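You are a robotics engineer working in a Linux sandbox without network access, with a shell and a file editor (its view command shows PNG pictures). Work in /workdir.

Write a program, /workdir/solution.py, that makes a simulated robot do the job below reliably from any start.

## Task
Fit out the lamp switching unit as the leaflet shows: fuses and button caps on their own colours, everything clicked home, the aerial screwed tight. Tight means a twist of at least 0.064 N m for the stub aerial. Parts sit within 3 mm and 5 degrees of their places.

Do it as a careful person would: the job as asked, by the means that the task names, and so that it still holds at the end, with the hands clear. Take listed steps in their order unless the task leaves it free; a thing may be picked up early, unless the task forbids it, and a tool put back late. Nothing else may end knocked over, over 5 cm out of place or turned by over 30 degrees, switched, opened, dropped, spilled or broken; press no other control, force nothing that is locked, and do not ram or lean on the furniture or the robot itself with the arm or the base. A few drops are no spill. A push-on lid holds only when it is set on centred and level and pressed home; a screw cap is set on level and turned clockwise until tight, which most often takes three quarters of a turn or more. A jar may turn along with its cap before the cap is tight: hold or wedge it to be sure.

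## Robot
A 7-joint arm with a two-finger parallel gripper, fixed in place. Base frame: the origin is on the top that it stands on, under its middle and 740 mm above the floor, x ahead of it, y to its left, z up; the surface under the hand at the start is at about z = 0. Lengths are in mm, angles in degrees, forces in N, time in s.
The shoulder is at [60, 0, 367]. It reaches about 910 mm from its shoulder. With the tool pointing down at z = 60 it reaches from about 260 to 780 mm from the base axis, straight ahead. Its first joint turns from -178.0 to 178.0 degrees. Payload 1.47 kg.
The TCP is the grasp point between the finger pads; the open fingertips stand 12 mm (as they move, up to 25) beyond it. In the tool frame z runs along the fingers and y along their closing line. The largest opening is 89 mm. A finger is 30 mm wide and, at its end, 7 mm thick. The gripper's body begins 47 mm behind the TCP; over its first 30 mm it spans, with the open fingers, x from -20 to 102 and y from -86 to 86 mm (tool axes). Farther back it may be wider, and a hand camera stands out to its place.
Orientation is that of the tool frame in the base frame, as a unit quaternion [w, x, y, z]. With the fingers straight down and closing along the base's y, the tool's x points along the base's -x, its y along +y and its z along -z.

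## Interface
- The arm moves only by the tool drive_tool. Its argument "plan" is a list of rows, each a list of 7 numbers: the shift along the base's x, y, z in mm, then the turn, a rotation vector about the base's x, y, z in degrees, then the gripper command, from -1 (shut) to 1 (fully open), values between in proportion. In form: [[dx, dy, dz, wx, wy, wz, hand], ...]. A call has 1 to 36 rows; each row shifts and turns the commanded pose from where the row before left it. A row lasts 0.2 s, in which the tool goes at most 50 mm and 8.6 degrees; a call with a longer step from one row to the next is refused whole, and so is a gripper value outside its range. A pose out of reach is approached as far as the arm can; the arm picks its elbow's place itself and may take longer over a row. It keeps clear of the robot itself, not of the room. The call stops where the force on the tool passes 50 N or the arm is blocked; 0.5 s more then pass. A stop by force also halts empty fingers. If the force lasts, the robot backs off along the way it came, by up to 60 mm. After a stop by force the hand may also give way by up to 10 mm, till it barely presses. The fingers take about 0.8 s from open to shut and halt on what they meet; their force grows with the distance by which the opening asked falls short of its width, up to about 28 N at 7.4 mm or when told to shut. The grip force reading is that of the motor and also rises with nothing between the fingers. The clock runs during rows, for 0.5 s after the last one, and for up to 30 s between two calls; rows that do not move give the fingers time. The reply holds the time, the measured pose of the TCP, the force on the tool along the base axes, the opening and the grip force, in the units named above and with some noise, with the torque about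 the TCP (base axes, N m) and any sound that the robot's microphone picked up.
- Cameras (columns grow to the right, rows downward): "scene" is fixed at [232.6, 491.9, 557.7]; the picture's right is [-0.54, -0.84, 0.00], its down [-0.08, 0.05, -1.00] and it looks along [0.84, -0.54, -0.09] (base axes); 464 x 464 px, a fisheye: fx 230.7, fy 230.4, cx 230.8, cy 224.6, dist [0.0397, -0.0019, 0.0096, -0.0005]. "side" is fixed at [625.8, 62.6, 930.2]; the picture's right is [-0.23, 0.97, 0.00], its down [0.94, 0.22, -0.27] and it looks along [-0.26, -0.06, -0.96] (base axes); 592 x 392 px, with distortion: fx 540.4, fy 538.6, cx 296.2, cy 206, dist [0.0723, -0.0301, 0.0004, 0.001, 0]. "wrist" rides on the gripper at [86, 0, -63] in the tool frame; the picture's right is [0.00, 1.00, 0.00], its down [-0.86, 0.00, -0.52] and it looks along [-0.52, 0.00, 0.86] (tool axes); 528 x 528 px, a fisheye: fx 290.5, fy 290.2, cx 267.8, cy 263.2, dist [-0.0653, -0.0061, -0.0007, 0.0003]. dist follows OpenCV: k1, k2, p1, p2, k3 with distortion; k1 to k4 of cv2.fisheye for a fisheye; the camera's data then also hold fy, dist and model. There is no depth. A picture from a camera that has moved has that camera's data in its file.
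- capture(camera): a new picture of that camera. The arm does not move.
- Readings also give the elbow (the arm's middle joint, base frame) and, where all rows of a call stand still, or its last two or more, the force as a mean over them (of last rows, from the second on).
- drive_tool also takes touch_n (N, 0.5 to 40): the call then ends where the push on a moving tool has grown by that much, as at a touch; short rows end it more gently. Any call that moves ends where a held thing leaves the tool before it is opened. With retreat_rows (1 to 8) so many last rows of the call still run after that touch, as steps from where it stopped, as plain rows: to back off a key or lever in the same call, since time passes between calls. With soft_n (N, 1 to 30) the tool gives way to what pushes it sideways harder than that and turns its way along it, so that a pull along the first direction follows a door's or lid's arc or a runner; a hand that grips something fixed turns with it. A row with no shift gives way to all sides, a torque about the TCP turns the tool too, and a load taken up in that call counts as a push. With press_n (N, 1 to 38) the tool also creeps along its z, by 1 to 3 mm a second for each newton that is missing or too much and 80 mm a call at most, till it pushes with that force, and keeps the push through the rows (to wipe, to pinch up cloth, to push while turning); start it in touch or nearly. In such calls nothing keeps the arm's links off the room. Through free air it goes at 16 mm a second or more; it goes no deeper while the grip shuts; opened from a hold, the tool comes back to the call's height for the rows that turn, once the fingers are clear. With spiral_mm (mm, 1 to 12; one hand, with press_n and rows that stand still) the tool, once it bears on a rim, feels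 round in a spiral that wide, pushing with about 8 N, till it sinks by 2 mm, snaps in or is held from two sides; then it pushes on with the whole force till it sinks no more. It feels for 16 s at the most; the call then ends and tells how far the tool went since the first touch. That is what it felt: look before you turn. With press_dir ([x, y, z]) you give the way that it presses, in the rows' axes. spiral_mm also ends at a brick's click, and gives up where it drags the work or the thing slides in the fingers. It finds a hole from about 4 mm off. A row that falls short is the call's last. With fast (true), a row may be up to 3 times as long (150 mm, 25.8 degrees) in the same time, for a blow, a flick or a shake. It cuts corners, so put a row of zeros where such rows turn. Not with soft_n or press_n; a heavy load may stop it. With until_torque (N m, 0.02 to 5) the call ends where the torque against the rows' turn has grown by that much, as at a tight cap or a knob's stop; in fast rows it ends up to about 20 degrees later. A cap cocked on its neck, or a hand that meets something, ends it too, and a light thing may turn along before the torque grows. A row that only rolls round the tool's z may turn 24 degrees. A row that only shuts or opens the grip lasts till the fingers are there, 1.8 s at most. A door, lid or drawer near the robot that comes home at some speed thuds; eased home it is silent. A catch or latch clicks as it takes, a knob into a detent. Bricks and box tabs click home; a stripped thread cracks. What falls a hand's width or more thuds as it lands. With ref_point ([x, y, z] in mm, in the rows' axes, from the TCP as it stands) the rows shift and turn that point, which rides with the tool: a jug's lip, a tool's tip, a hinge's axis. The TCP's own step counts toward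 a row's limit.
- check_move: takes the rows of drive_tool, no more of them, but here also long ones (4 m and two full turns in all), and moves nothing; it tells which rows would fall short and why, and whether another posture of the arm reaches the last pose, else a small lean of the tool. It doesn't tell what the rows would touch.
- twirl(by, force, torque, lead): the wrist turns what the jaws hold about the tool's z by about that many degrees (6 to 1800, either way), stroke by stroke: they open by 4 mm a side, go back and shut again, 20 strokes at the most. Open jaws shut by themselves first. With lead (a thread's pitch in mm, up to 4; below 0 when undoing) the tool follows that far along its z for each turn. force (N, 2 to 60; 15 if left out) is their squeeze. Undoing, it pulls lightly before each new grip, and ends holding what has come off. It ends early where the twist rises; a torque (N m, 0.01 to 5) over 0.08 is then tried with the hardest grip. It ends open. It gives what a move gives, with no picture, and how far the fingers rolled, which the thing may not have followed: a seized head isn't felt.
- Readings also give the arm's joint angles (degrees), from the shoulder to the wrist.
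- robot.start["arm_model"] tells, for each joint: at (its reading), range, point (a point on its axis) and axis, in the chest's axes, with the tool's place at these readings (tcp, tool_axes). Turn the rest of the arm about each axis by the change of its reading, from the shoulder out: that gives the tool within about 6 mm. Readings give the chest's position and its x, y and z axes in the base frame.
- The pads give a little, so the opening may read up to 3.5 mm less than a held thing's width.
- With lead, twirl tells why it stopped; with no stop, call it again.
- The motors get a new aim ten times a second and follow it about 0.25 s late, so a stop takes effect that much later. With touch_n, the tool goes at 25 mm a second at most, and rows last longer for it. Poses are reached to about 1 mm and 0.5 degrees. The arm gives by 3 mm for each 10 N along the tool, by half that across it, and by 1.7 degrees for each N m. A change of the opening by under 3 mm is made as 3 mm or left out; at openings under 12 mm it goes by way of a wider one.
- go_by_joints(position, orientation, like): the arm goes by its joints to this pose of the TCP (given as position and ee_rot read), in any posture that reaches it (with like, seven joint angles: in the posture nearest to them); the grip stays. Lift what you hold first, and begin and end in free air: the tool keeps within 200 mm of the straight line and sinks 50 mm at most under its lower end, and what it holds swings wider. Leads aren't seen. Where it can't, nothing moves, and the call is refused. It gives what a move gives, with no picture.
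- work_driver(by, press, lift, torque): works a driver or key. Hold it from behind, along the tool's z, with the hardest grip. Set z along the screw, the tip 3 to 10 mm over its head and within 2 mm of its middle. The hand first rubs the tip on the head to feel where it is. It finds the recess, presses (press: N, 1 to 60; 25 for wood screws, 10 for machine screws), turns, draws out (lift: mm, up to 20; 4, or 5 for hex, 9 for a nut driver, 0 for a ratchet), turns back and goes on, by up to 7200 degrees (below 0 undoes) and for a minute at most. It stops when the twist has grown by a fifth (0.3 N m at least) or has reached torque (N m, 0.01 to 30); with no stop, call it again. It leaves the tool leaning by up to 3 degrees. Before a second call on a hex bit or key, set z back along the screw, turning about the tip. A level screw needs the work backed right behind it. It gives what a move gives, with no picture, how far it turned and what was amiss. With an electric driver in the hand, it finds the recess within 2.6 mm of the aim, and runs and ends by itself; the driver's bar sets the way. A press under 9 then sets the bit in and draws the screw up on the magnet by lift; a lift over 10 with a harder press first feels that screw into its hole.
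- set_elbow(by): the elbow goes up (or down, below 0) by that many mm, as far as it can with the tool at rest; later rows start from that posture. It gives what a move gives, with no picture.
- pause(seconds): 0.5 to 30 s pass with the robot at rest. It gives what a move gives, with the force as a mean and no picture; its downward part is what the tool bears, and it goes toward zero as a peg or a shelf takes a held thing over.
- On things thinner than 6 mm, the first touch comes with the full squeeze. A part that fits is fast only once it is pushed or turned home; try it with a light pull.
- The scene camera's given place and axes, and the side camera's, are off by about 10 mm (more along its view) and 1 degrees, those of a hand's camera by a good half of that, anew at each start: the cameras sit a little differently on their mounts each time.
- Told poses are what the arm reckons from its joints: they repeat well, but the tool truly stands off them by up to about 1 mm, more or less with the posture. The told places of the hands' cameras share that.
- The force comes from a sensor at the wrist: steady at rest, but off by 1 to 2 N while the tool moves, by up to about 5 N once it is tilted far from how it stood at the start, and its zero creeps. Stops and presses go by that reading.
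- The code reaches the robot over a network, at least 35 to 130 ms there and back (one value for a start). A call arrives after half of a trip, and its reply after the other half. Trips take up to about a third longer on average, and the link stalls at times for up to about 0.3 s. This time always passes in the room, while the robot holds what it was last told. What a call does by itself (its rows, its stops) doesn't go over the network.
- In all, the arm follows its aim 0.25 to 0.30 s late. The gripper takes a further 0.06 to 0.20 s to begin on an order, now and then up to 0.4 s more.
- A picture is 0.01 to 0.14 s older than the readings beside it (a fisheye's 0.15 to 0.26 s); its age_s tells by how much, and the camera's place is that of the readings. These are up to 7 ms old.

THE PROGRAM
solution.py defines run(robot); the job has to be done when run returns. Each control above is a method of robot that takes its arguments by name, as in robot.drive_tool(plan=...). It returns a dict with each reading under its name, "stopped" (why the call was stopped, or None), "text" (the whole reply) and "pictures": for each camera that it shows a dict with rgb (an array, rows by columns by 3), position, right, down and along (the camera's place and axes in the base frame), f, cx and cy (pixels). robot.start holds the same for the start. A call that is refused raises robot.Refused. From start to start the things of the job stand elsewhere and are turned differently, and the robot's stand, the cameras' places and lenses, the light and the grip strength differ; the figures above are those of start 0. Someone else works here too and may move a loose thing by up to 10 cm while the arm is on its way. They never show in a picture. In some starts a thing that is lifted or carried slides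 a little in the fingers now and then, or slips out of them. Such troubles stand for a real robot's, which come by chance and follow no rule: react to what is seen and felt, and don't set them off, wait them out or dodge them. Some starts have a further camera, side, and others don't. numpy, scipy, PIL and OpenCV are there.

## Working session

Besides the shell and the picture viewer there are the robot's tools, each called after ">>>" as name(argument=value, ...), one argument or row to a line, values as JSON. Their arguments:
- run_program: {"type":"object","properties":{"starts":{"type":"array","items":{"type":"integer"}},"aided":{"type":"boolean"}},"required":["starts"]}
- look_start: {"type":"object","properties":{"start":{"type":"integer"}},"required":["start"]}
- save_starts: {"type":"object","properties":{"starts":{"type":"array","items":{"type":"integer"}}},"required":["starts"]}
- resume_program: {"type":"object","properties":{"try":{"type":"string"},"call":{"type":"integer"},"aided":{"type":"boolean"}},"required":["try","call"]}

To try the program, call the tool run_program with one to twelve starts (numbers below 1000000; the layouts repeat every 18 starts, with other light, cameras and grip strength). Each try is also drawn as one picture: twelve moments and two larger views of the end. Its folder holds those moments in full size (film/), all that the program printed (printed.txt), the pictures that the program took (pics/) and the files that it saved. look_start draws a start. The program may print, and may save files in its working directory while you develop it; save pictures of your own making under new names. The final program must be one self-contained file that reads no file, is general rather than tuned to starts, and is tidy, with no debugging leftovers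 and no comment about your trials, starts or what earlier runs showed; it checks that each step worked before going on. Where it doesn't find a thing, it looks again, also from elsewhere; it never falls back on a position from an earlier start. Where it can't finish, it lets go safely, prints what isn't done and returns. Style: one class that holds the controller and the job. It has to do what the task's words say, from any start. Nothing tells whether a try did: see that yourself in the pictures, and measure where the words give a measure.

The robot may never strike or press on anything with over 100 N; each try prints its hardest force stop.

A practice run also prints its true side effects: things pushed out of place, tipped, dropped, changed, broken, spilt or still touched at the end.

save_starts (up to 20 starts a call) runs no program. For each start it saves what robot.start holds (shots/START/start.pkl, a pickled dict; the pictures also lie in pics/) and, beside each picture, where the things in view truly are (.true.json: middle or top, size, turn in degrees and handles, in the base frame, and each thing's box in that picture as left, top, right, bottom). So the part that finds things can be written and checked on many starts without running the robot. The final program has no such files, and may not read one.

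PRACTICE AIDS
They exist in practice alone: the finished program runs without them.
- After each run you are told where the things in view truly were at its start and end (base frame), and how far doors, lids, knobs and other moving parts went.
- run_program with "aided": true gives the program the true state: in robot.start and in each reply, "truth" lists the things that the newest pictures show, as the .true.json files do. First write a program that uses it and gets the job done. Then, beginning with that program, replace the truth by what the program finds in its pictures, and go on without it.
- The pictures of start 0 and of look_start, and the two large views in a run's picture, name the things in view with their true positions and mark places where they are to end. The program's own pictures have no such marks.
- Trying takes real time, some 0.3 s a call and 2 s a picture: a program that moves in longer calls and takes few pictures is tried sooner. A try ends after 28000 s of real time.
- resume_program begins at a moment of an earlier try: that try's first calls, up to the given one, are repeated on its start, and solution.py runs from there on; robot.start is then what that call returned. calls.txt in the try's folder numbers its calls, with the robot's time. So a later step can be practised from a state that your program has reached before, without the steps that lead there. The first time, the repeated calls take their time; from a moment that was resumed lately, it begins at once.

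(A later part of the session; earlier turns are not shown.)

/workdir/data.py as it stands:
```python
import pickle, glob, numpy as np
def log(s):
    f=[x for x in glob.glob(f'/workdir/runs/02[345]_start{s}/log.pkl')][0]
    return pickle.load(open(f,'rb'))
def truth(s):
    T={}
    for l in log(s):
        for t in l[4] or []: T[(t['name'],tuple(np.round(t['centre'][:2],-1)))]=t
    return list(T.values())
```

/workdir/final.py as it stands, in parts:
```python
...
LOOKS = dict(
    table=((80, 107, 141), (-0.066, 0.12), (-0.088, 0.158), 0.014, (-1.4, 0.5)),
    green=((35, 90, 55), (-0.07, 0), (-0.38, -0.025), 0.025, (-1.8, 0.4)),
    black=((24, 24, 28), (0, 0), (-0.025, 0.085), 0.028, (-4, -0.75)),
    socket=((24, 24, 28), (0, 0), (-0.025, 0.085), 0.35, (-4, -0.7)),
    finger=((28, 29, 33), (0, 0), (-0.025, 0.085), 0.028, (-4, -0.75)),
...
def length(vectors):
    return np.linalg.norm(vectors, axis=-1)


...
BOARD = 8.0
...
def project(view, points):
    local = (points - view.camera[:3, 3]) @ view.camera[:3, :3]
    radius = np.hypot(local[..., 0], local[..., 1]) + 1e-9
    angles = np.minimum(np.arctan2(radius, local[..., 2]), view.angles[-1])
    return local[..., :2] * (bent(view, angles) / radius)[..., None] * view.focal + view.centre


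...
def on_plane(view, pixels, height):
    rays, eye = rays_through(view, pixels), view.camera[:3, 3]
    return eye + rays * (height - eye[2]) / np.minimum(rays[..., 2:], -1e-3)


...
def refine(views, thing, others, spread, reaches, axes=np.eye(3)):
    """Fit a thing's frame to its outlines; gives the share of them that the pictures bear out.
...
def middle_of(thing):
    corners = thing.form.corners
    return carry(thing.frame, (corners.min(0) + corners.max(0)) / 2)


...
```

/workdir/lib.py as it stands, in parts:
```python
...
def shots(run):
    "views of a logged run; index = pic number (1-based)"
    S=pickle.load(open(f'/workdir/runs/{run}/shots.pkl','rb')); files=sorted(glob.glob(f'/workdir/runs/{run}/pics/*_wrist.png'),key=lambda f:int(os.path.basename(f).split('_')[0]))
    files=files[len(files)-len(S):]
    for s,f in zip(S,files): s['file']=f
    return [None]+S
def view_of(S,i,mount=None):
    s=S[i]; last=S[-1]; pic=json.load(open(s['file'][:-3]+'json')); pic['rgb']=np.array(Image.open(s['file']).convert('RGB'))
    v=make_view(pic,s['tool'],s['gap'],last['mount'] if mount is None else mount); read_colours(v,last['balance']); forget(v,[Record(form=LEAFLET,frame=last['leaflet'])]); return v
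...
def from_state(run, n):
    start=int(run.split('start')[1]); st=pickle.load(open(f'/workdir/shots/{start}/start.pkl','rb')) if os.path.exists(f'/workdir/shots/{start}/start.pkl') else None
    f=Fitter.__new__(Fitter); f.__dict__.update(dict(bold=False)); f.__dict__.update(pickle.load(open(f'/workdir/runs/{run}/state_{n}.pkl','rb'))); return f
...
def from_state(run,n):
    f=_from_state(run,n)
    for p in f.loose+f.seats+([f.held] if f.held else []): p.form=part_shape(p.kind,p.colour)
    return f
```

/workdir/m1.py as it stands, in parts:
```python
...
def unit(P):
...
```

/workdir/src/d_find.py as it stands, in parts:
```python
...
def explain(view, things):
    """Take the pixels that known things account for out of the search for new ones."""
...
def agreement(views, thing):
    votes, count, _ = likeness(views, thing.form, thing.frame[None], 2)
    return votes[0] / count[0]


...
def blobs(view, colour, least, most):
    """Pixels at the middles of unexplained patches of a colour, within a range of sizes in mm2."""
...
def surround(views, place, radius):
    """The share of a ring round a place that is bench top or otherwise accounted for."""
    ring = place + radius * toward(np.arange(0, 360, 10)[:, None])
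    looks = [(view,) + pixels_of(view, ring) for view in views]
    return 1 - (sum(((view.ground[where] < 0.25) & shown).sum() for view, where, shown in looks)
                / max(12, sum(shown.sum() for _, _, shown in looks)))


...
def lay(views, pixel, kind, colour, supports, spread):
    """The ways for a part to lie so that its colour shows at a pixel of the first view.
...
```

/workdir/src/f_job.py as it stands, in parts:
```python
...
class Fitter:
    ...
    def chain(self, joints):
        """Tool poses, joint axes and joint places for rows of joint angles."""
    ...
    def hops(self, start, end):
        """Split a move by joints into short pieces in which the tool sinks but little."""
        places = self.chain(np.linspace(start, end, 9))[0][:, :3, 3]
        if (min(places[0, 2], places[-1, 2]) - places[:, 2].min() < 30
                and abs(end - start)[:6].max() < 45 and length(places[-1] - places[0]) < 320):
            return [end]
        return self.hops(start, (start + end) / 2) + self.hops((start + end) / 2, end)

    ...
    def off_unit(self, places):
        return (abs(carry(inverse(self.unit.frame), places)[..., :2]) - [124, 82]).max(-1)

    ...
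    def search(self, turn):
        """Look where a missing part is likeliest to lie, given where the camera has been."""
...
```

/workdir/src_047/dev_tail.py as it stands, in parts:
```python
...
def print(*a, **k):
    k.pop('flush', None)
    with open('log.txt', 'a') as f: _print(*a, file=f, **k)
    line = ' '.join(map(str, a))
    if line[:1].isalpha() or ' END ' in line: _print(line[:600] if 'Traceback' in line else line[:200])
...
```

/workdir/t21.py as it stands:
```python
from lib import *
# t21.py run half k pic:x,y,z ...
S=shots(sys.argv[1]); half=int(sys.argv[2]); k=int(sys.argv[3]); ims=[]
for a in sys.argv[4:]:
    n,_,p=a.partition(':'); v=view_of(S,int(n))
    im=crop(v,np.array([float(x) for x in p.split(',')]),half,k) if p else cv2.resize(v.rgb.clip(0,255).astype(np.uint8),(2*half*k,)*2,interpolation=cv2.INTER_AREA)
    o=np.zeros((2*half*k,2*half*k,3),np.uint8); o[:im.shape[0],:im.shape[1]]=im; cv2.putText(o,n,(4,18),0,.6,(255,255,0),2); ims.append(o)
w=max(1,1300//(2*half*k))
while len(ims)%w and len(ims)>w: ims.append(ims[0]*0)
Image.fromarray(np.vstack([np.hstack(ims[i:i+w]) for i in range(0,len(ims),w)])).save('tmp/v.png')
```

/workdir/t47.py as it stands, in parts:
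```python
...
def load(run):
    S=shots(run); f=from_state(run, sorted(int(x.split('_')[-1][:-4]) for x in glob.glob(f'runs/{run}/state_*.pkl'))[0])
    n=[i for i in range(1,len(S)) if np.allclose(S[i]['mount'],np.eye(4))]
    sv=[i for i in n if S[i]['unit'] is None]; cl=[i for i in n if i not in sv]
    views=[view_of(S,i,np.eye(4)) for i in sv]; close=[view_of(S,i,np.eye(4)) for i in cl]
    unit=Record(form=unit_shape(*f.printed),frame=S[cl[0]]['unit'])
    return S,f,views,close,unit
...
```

View /workdir/runs/048_start156/film.png

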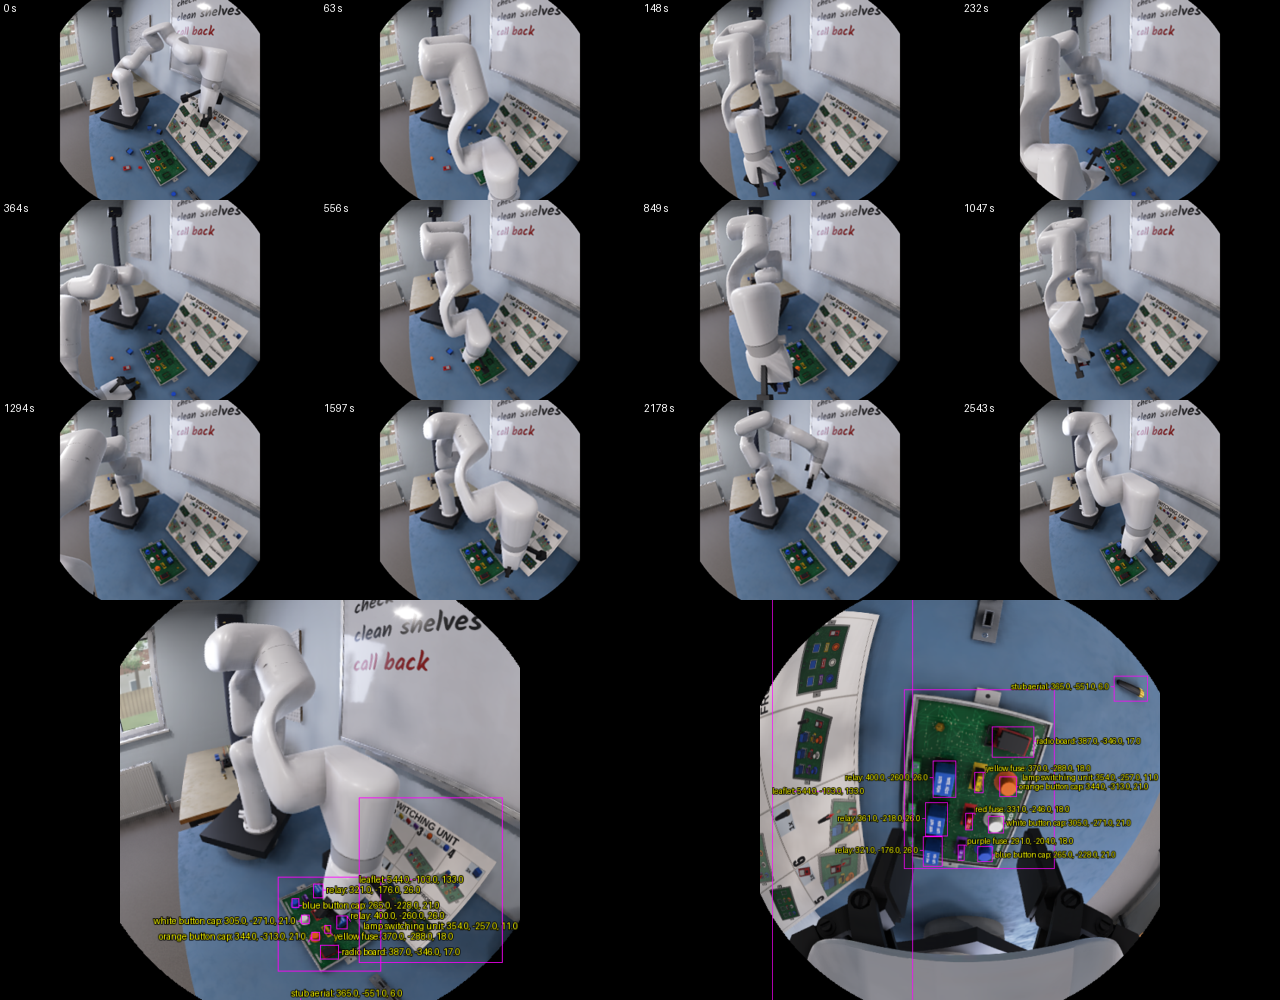

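```bash
cd /workdir && python t21.py 048_start156 54 4 81:387,-346,17 82:387,-346,17 83:387,-346,17 86:387,-346,17 79:380,-340,40 80:387,-346,17 && cp tmp/v.png tmp/v1.png && python t21.py 048_start154 36 6 36:332,-47,7 37:332,-47,7 38:332,-47,7; sed -n 1,3p runs/048_start154/log.txt | cut -c1-900; grep -n "^30[0-5]\|^29[5-9]" runs/048_start154/calls.txt | cut -c1-200; python - <<'EOF'
import pickle,numpy as np
np.set_printoptions(precision=0,suppress=True)
H=pickle.load(open('/workdir/runs/048_start154/hops.pkl','rb'))
for i,(q,k,o) in enumerate(H):
    if o is not None and np.abs(np.array(o)-k['like']).max()>8 and 25<i<70: 
        for q,k,o in H[i-2:i+1]: print(i,q,np.array(k['like']),np.array(k['position']),None if o is None else np.array(o))
EOF
```

```text
#12 t15/38 survey 6 unit [ 470.1 -164.   -45.4] leaflet [673.8  -4.7 -48.5]
#23 t36/87 study (('purple', 'red', 'yellow'), ('blue', 'white', 'orange')) mount [1.75, 1.15, -1.69, -0.03, -0.39, -0.45] unit [ 469.8 -166.2    0.2   -0.    -0.   -45.2] leaflet [674.2  -4.6 -48.1]
      racrac[ 659.  -334.9    6.5] up[0. 0. 1.] m0.64 s0.47 | blucap[332.  -48.1   6.5] up[-0. -0.  1.] m0.70 s0.69 | whicap[266.1 -67.1   6.5] up[0. 0. 1.] m0.66 s0.65 | oracap[ 303.4 -154.5    6.5] up[0. 0. 1.] m0.49 s0.78 | braaer[ 650.9 -272.5    6. ] up[-0.   1.  -0.1] m0.47 s0.78 | redfus[ 642.  -176.6    2.6] up[0. 1. 0.] m0.44 s0.63 | blurel[389.7  49.2  10.5] up[-0.  1. -0.] m0.42 s0.75 | blurel[216.4 100.6  10.5] up[ 0.  1. -0.] m0.38 s0.71 | blurel[315.1  75.1  10.5] up[-0.  1. -0.] m0.37 s0.82 | purfus[ 492.3 -339.2    2.6] up[-0.  1. -0.] m0.33 s0.63 | yelfus[ 734.9 -268.1    2.6] up[-0.  1.  0.] m0.27 s0.66 | redrad[ 553.9 -471.4    6. ] up[ 0. -0.  1.] m0.17 s0.82
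295:295 474.6 s drive_tool
296:296 476.7 s drive_tool
297:297 477.9 s drive_tool
298:298 479.1 s drive_tool
299:299 480.3 s drive_tool
300:300 481.9 s drive_tool
301:301 483.3 s drive_tool
302:302 485.3 s drive_tool
303:303 490.2 s go_by_joints
304:304 491.8 s go_by_joints
305:305 494.2 s go_by_joints
45 [-19.  64.  -1.  60. -11.  50.  58.] [-31.  40.  -0. 101. -21.  36.  82.] [ 555. -338.  103.] [-33.  40.   1. 101. -23.  36.  83.]
45 [-33.  40.   1. 101. -23.  36.  83.] [-43.  16.   0. 143. -32.  22. 106.] [ 347. -285.   98.] [-41.  16.  -3. 143. -30.  21. 105.]
45 [-38.  16.  -5. 143. -29.  21. 105.] [-47.  14.  -0. 156. -12.  -9.   1.] [ 354. -281.  105.] [-45.  14.  -5. 156. -23.  -9.  10.]
65 [-35.  35.  -0. 101.   2.  24.  -5.] [-13.  21.  -0. 129.   1.  20.  -2.] [ 559. -115.  133.] [-13.  22.   0. 128.   1.  20.  -2.]
65 [-13.  22.   0. 128.   1.  20.  -2.] [  9.   7.  -0. 156.  -0.  16.   1.] [393.  52.  97.] [  7.   8.   1. 156.  -1.  17.   2.]
65 [  7.   8.   1. 156.  -1.  17.   2.] [ 30.   2.  -0. 162.   3.  36.   3.] [247. 115.  91.] [ 17.   2.  12. 162.   2.  36.   3.]
```

View /workdir/tmp/v1.png

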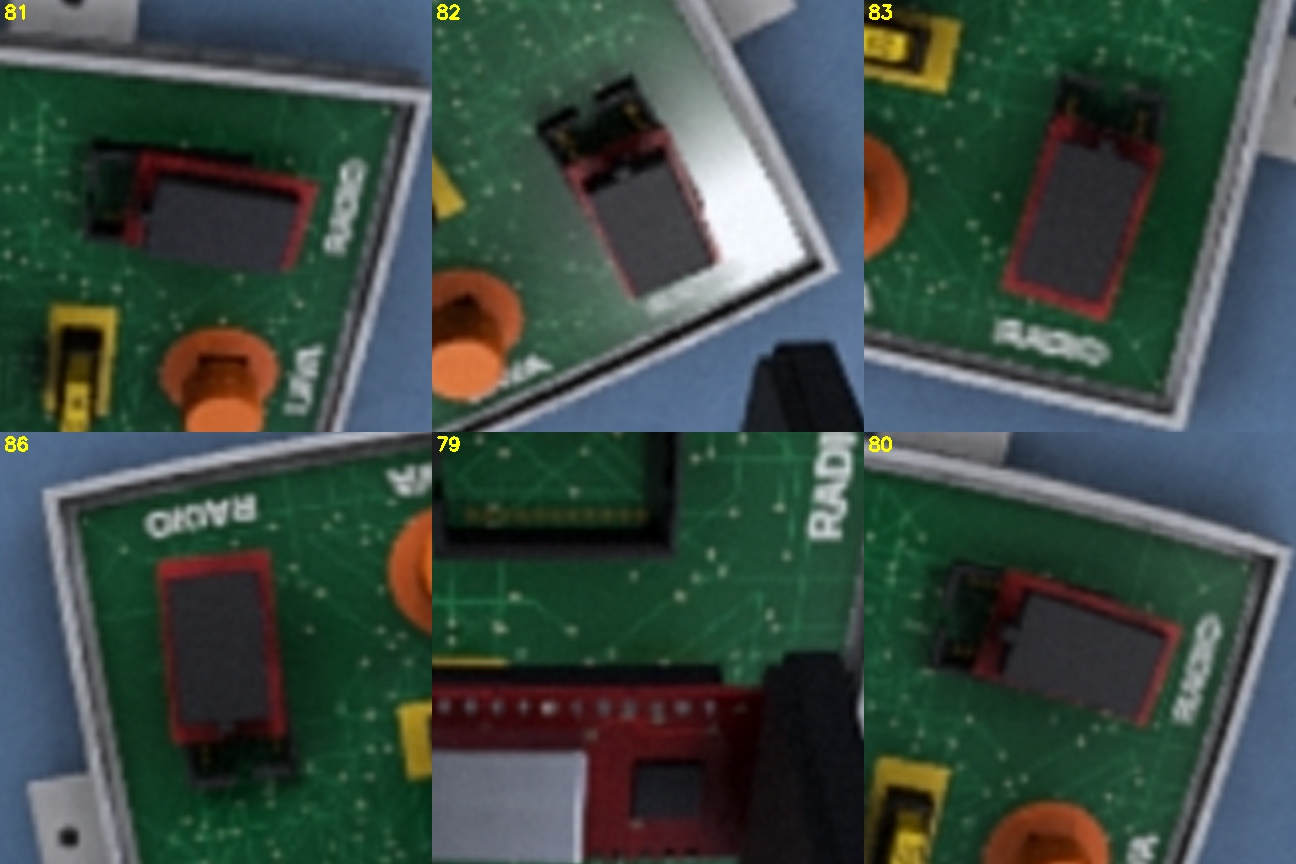

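View /workdir/tmp/v.png

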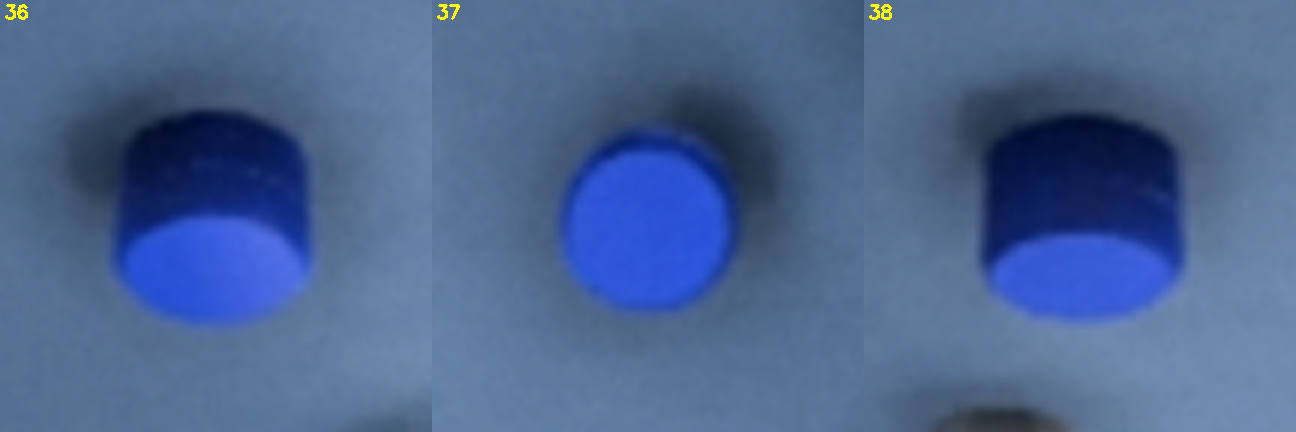

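```bash
cd /workdir && ls runs/048_start156/state_7[0-9][0-9].pkl runs/048_start154/state_2[89]*.pkl; cat > t58.py <<'EOF'
from lib import *
run='048_start156'; S=shots(run); at=np.array([387,-346,17.]); f=from_state(run,707 if len(sys.argv)<2 else int(sys.argv[1]))
for n in (80,81,82,83,84,85,86,91):
    v=view_of(S,n); f.unit.frame=S[n+1]['unit']; explain(v,[f.unit])
    b=blobs(v,'red',1,1800); pl=on_plane(v,b,7) if len(b) else np.zeros((0,3)); near=length(pl-at)<40
    b2=blobs(v,'red',20,1800)
    print(n,'blobs',pl[near].round().tolist(),'big',[p.round().tolist() for p in (on_plane(v,b2,7) if len(b2) else []) if length(p-at)<40])
    for px,p in zip(b[near],pl[near]):
        G=lay([v],px,'radio','red',[0] if f.off_unit(p)>0 else [BOARD,16],(5,5,0,0,0,7))
        print('    surround %.2f'%surround([v],p,42),[(g.frame[2,:3].round(1).tolist(),middle_of(g).round().tolist(),round(g.votes),round(float(agreement([v],g)),2)) for g in G[:2]])
    c=np.round(project(v,at+5*Z)).astype(int); p=v.rgb[c[1],c[0]]
    print('      ',p.round(),{m:round(float(v.suits[i][c[1],c[0]]),2) for i,m in enumerate(LOOKS) if v.suits[i][c[1],c[0]]>.2},round(float(v.ground[c[1],c[0]]),2))
EOF
python t58.py $(ls runs/048_start156/state_7[0-9][0-9].pkl | sed -n 2p | sed 's/.*_\([0-9]*\).pkl/\1/')
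cat > t59.py <<'EOF'
from lib import *
run='048_start154'; S=shots(run); at=np.array([332,-47,7.])
V=[view_of(S,n) for n in (36,37,38)]
for views in ([V[0]],[V[1]],[V[2]],V[:2]):
    G=lay(views,project(views[0],at),'cap','blue',[0],(2.5,2.5,0,0,0,7))
    row=[]
    for g in G:
        m0=agreement(views,g); s=refine(views,g,[],[3,3,.01,.01,.01,8],(4,3,2,2)); row.append(f'{g.frame[2,:3].round()} v{g.votes:.0f} m{m0:.2f}/{agreement(views,g):.2f} s{s:.2f}')
    print(len(views),' | '.join(row))
EOF
python t59.py; grep -h -o "\(blu\|whi\|ora\)cap\[[^]]*\] up\[[^]]*\]" runs/04[0-8]_*/log.txt runs/038_*/log.txt | sed 's/\[[^]]*\] up/ /; s/-0\./0./g; s/  */ /g; s/\[ /[/; s/ \]/]/' | sort | uniq -c | sort -rn | head -20; grep "FOUND ...cap" runs/04[0-8]_*/log.txt runs/038_*/log.txt runs/03[57]_*/log.txt 2>/dev/null | grep -v "up\[ *-\?0\. *-\?0\. *1\. *\]" | cut -c1-230
```

```text
runs/048_start154/state_280.pkl
runs/048_start156/state_718.pkl
runs/048_start156/state_724.pkl
runs/048_start156/state_790.pkl
80 blobs [[402.0, -340.0, 7.0], [373.0, -359.0, 7.0], [394.0, -328.0, 7.0]] big [[402.0, -340.0, 7.0], [373.0, -359.0, 7.0]]
    surround 0.90 [([0.0, 0.0, -1.0], [385.0, -346.0, 14.0], -39, -0.03), ([-1.0, 0.0, 0.3], [386.0, -344.0, 19.0], -74, -0.12)]
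    surround 0.94 [([0.0, 0.0, -1.0], [386.0, -346.0, 14.0], 40, 0.03), ([-1.0, 0.0, 0.3], [379.0, -356.0, 19.0], 19, 0.04)]
    surround 0.94 [([-1.0, 0.0, 0.3], [389.0, -339.0, 19.0], -115, -0.2), ([1.0, 0.0, 0.3], [391.0, -342.0, 19.0], -177, -0.28)]
       [47. 48. 51.] {'black': 0.96, 'socket': 1.0, 'finger': 0.96, 'grey': 0.81, 'metal': 0.4, 'rack': 0.84} 1.0
81 blobs [[385.0, -350.0, 7.0], [392.0, -325.0, 7.0]] big [[385.0, -350.0, 7.0]]
    surround 0.97 [([0.0, 0.0, -1.0], [385.0, -345.0, 14.0], 73, 0.07), ([-1.0, 0.0, 0.3], [388.0, -349.0, 19.0], -117, -0.17)]
    surround 0.86 [([1.0, 0.0, 0.3], [393.0, -341.0, 19.0], -205, -0.36), ([-1.0, 0.0, 0.3], [387.0, -341.0, 19.0], -221, -0.39)]
       [44. 44. 51.] {'black': 0.96, 'socket': 1.0, 'finger': 0.96, 'grey': 0.73, 'metal': 0.3, 'rack': 0.77} 1.0
82 blobs [[399.0, -348.0, 7.0], [386.0, -331.0, 7.0]] big [[399.0, -348.0, 7.0], [386.0, -331.0, 7.0]]
    surround 0.80 [([1.0, 0.0, 0.3], [406.0, -352.0, 27.0], -4, -0.0), ([0.0, 0.0, 1.0], [403.0, -352.0, 14.0], -19, -0.02)]
    surround 0.71 [([-1.0, 0.0, 0.3], [387.0, -341.0, 19.0], -70, -0.12), ([1.0, 0.0, 0.3], [389.0, -340.0, 27.0], -86, -0.14)]
       [64. 64. 67.] {'black': 0.4, 'socket': 0.55, 'finger': 0.4, 'white': 0.24, 'grey': 0.94, 'metal': 0.98, 'rack': 0.95} 0.55
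83 blobs [[394.0, -328.0, 7.0], [406.0, -343.0, 7.0], [373.0, -357.0, 7.0]] big [[373.0, -357.0, 7.0]]
    surround 0.93 [([-1.0, 0.0, 0.3], [385.0, -339.0, 19.0], -269, -0.32), ([1.0, 0.0, 0.3], [387.0, -332.0, 19.0], -348, -0.42)]
    surround 0.90 [([-1.0, 0.0, 0.3], [398.0, -349.0, 27.0], -225, -0.3), ([1.0, 0.0, 0.3], [406.0, -345.0, 19.0], -382, -0.49)]
    surround 0.97 [([-1.0, 0.0, 0.3], [378.0, -358.0, 19.0], 46, 0.1), ([1.0, 0.0, 0.3], [376.0, -357.0, 19.0], 17, 0.03)]
       [45. 45. 48.] {'black': 0.95, 'socket': 1.0, 'finger': 0.95, 'grey': 0.81, 'metal': 0.24, 'rack': 0.83} 1.0
84 blobs [[383.0, -348.0, 7.0]] big [[383.0, -348.0, 7.0]]
    surround 0.86 [([0.0, 0.0, -1.0], [384.0, -352.0, 22.0], 20, 0.04), ([-1.0, 0.0, 0.3], [386.0, -344.0, 27.0], -98, -0.36)]
       [37. 36. 39.] {'black': 0.94, 'socket': 1.0, 'finger': 0.94, 'grey': 0.68, 'rack': 0.8} 1.0
85 blobs [[384.0, -333.0, 7.0]] big [[384.0, -333.0, 7.0]]
    surround 0.81 [([-1.0, 0.0, 0.3], [383.0, -340.0, 19.0], -44, -0.09), ([1.0, 0.0, 0.3], [383.0, -340.0, 19.0], -71, -0.14)]
       [66. 65. 68.] {'black': 0.39, 'socket': 0.54, 'finger': 0.39, 'white': 0.23, 'grey': 0.89, 'metal': 0.95, 'rack': 0.89} 0.54
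86 blobs [[374.0, -357.0, 7.0], [392.0, -330.0, 7.0], [406.0, -341.0, 7.0]] big [[374.0, -357.0, 7.0], [392.0, -330.0, 7.0]]
    surround 0.97 [([0.0, 0.0, -1.0], [386.0, -345.0, 14.0], -5, -0.0), ([-1.0, 0.0, 0.3], [376.0, -359.0, 19.0], -44, -0.06)]
    surround 0.87 [([1.0, 0.0, 0.3], [384.0, -342.0, 27.0], -302, -0.3), ([-1.0, 0.0, 0.3], [396.0, -331.0, 19.0], -318, -0.44)]
    surround 0.93 [([1.0, 0.0, 0.3], [405.0, -344.0, 19.0], -269, -0.42), ([-1.0, 0.0, 0.3], [399.0, -344.0, 27.0], -271, -0.4)]
       [37. 36. 40.] {'black': 0.95, 'socket': 1.0, 'finger': 0.95, 'grey': 0.72, 'rack': 0.82} 1.0
91 blobs [[382.0, -349.0, 7.0]] big [[382.0, -349.0, 7.0]]
    surround 0.75 [([0.0, 0.0, -1.0], [386.0, -352.0, 22.0], 55, 0.11), ([1.0, 0.0, 0.3], [377.0, -342.0, 27.0], -127, -0.26)]
       [43. 42. 45.] {'black': 0.95, 'socket': 1.0, 'finger': 0.95, 'grey': 0.82, 'rack': 0.83} 1.0
1 [ 0.  1. -0.] v614 m0.62/0.53 s0.56 | [0. 0. 1.] v607 m0.61/0.61 s0.94 | [ 0.  0. -1.] v563 m0.62/0.59 s0.74
1 [ 0. -0.  1.] v448 m0.66/0.66 s0.92 | [ 0. -0. -1.] v429 m0.66/0.64 s0.72 | [-0.  1.  0.] v388 m0.65/0.65 s0.51
1 [ 0. -0.  1.] v602 m0.59/0.59 s0.91 | [-0.  1.  0.] v560 m0.54/0.45 s0.60 | [-0.  0. -1.] v531 m0.58/0.55 s0.66
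2 [0. 0. 1.] v1052 m0.63/0.62 s0.71 | [ 0.  0. -1.] v992 m0.64/0.62 s0.72 | [-0.  1. -0.] v881 m0.59/0.60 s0.38
   1085 whicap [0. 0. 1.]
    754 oracap [0. 0. 1.]
    648 blucap [0. 0. 1.]
    249 whicap [0. 1. 0.]
     87 blucap [0. 1. 0.]
     28 whicap [0. 0. -1.]
     14 oracap [0. 1. 0.]
      8 oracap [0. 0. -1.]
      5 blucap [0. 0. -1.]
      2 whicap [0.5 0.2 0.8]
      2 whicap [0.1 1. 0.2]
      2 whicap [0. 1. 0.1]
      1 whicap [0.5 0.8 0.2]
      1 whicap [0. 1. 0.3]
      1 whicap [0. 1. 0.2]
      1 oracap [0. -1. 0.]
runs/040_start138/log.txt:#391 t592/646 FOUND oracap[  76.6 -335.9    6.5] up[ 0.  0. -1.] m0.18 s0.93  []
runs/040_start138/log.txt:#421 t651/701 FOUND oracap[ 269.7 -399.9   10. ] up[-0.  1. -0.] m0.38 s0.55  []
runs/040_start138/log.txt:#460 t738/807 FOUND oracap[ 209.1 -450.1    6.5] up[ 0. -0. -1.] m0.40 s0.93  []
runs/040_start138/log.txt:#495 t806/874 FOUND oracap[ 113.9 -408.8   10. ] up[0. 1. 0.] m0.32 s0.66  []
runs/048_start154/log.txt:#287 t457/567 FOUND blucap[332.3 -46.5   6.5] up[-0.  0. -1.] m0.62 s0.70  []
runs/038_start125/log.txt:#394 t568/640 FOUND whicap[ 440.9 -291.1   19.4] up[0.5 0.2 0.8] m0.33 s0.64 propped []
runs/038_start125/log.txt:#463 t708/861 FOUND whicap[ 468.8 -303.2   19.6] up[-0.5  0.8  0.2] m0.39 s0.39 propped []
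runs/038_start125/log.txt:#473 t729/885 FOUND whicap[ 467.6 -302.9   17.8] up[-0.   1.  -0.1] m0.41 s0.72 propped []
runs/038_start125/log.txt:#499 t779/937 FOUND whicap[ 329.1 -232.8   10. ] up[-0.  1. -0.] m0.55 s0.69  []
runs/038_start125/log.txt:#570 t876/1063 FOUND whicap[ 515.8 -357.6   19.4] up[-0.1  1.   0.2] m0.32 s0.68 propped []
runs/038_start125/log.txt:#596 t914/1098 FOUND whicap[ 519.1 -357.3   19.7] up[-0.   1.   0.3] m0.25 s0.68 propped []
runs/038_start125/log.txt:#623 t966/1144 FOUND whicap[ 290.9 -293.6   10. ] up[0. 1. 0.] m0.57 s0.53  []
```

```bash
cd /workdir && grep -n "oracap" runs/040_start138/log.txt | grep "stock\|pick" | cut -c1-60 | head -12; python t21.py 040_start138 36 6 46:76.6,-336,7 47:76.6,-336,7 48:76.6,-336,7 51:270,-400,10 52:270,-400,10 57:209,-450,7; cat > t60.py <<'EOF'
from lib import *
import re
for f in sorted(glob.glob('runs/04[0-8]_*/log.txt')+glob.glob('runs/038_*/log.txt')):
    L=open(f).read().splitlines(); run=f[5:-8]
    for i,l in enumerate(L):
        if 'slipped' in l:
            c=[x for x in L[max(0,i-3):i] if 'left the tool' in x]; n=int(re.search(r'#(\d+)',c[-1])[1]) if c else -1
            st=sorted(int(x.split('_')[-1][:-4]) for x in glob.glob(f'runs/{run}/state_*.pkl')); s0=max([s for s in st if s<=n] or [st[0]]); F=from_state(run,s0)
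            nxt=[x for x in L[i:] if 'FOUND' in x][:1]; where=''
            if c and 'go_by' in c[-1]:
                H=pickle.load(open(f'runs/{run}/hops.pkl','rb')); calls=[x.split() for x in open(f'runs/{run}/calls.txt') if 'go_by' in x]
                k=[j for j,x in enumerate(calls) if int(x[0])==n]; H=[h for h in H if h[2] is not None]
                if k: q,kk,o=H[k[0]]; P=F.chain(np.array([q,o]))[0][:,:3,3]; where=f"{P[0].round()}->{P[1].round()} aim {np.round(kk['position'])}"
            print(run,l.split(':')[0],c[-1].split()[1] if c else '?',where,re.search(r'FOUND (.*?) m',nxt[0])[1] if nxt else None)
rows=[]
for run in ('048_start161','048_start162'):
    H=[h for h in pickle.load(open(f'runs/{run}/hops.pkl','rb')) if h[2] is not None]; C=[x.split() for x in open(f'runs/{run}/calls.txt') if x[0].isdigit()]
    T=[float(b[1])-float(a[1]) for a,b in zip(C,C[1:]) if b[3]=='go_by_joints' and a[3]=='go_by_joints']; idx=[j for j,(a,b) in enumerate([(a,b) for a,b in zip(C,C[1:]) if b[3]=='go_by_joints']) if a[3]=='go_by_joints']
    for t,j in zip(T,idx):
        q,k,o=H[j]; P=F.chain(np.array([q,o]))[0][:,:3,3]; rows.append((round(length(P[1]-P[0])),round(abs(np.array(o)-q).max()),round(t,1)))
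print(sorted(rows)[::3])
EOF
python t60.py | sed 's/  */ /g; s/\[ /[/g'
```

```text
87:      pic48 stock: redrad[ 185.8 -356.3    6. ] up[ 0. -0
89:#395 t601/655 pick pic49 oracap[  77.6 -336.2    6.5] up[
92:      pic51 stock: redrad[ 185.8 -356.1    6. ] up[0. 0. 
94:#426 t664/712 pick pic53 oracap[ 273.3 -398.9   10. ] up[
103:      pic58 stock: redrad[ 186.5 -357.1    6. ] up[ 0. -
105:#464 t748/818 pick pic60 oracap[ 208.8 -449.     6.5] up
108:      pic62 stock: redrad[ 187.6 -356.2    6. ] up[0. 0.
110:#499 t812/881 pick pic64 oracap[ 111.6 -409.3   10. ] up
038_start112 yellow fuse drive_tool yelfus[419.8 -459.6 2.6] up[0. 1. 0.]
038_start112 red radio go_by_joints [550. -564. 93.]->[437. -579. 111.] aim [314. -534. 136.] redrad[424.3 -483.8 6. ] up[0. -0. 1.]
038_start113 red fuse drive_tool redfus[250.4 -708.1 3.7] up[0. 1. -0.1]
038_start115 blue relay go_by_joints [223. 11. 94.]->[346. -95. 101.] aim [370. -184. 99.] blurel[312.1 -25.4 10.5] up[-0. 1. 0.]
038_start121 brass aerial go_by_joints [719. -268. 94.]->[594. -389. 102.] aim [594. -389. 103.] braaer[624.8 -341.6 6. ] up[-0. 1. -0.1]
038_start122 red fuse drive_tool redfus[140.6 0.1 2.6] up[0. 1. -0.]
038_start125 white cap ? whicap[440.9 -291.1 19.4] up[0.5 0.2 0.8]
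038_start125 white cap go_by_joints [346. -283. 99.]->[427. -295. 128.] aim [428. -294. 129.] whicap[468.8 -303.2 19.6] up[-0.5 0.8 0.2]
038_start125 white cap drive_tool whicap[519.1 -357.3 19.7] up[-0. 1. 0.3]
038_start125 orange cap go_by_joints [357. 133. 91.]->[426. -43. 105.] aim [428. -79. 107.] oracap[237.6 10.2 6.5] up[0. 0. 1.]
040_start137 blue relay drive_tool blurel[387.7 -315.2 17.5] up[-0. -0. 1.]
040_start137 red radio drive_tool redrad[466.5 -120.4 19.8] up[-0.2 0.3 0.9]
040_start137 brass aerial go_by_joints [521. -310. 93.]->[440. -320. 98.] aim [440. -320. 98.] braaer[448. -274.6 6. ] up[0. 1. -0.1]
046_start126 red fuse go_by_joints [367. -338. 91.]->[381. -287. 98.] aim [383. -205. 109.] redfus[282.1 -359.9 2.6] up[0. 1. 0.]
046_start126 red radio drive_tool redrad[391.9 -89.4 17.3] up[0.1 -0.2 1. ]
046_start126 red radio go_by_joints [399. -281. 89.]->[398. -111. 94.] aim [390. -86. 94.] redrad[417.2 -86.1 16.6] up[-0.4 -0. -0.9]
047_start144 yellow fuse go_by_joints [367. -376. 91.]->[387. -337. 97.] aim [402. -232. 110.] yelfus[373.5 -337.5 2.6] up[-0. 1. 0.]
047_start149 blue relay go_by_joints [237. -38. 106.]->[278. -193. 116.] aim [266. -264. 115.] blurel[275.6 -214.2 10.5] up[0. 1. 0.]
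048_start154 blue cap go_by_joints [551. -178. 163.]->[605. -381. 346.] aim [607. -384. 352.] None
048_start155 brass aerial drive_tool braaer[510.3 -255.9 6. ] up[0. 1. -0.1]
048_start156 purple fuse drive_tool purfus[503.8 -499.4 2.6] up[0. 1. -0.]
048_start156 red radio drive_tool None
048_start159 yellow fuse go_by_joints [440. -466. 106.]->[286. -349. 97.] aim [274. -332. 99.] yelfus[82.6 -144.2 2.6] up[0. 1. 0.]
048_start160 blue relay drive_tool blurel[441.3 44.4 10.5] up[0. 1. 0.]
048_start160 red radio go_by_joints [289. -328. 90.]->[420. -365. 93.] aim [419. -364. 93.] redrad[422.1 -365.5 6. ] up[0. 0. 1.]
048_start162 orange cap go_by_joints [373. 20. 93.]->[378. -69. 93.] aim [329. -226. 95.] oracap[393. -17.7 6.5] up[-0. -0. 1.]
[(8, 2, 0.9), (17, 1, 0.8), (28, 39, 1.6), (36, 27, 1.4), (41, 33, 1.5), (48, 72, 2.3), (56, 72, 2.3), (66, 40, 1.6), (69, 7, 1.7), (71, 73, 2.4), (72, 77, 2.4), (76, 76, 2.3), (80, 7, 1.1), (88, 64, 2.1), (89, 28, 1.4), (103, 37, 1.6), (107, 37, 1.6), (111, 28, 1.5), (114, 164, 4.1), (124, 32, 1.6), (131, 23, 1.3), (134, 23, 1.4), (141, 24, 1.3), (146, 75, 2.3), (157, 35, 1.7), (162, 75, 2.3), (173, 72, 2.3), (181, 25, 1.4), (184, 21, 1.3), (191, 42, 1.7), (204, 21, 2.1), (211, 40, 2.3), (220, 33, 1.8), (230, 36, 2.4), (244, 79, 2.4), (251, 27, 1.3), (286, 72, 3.0)]
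```

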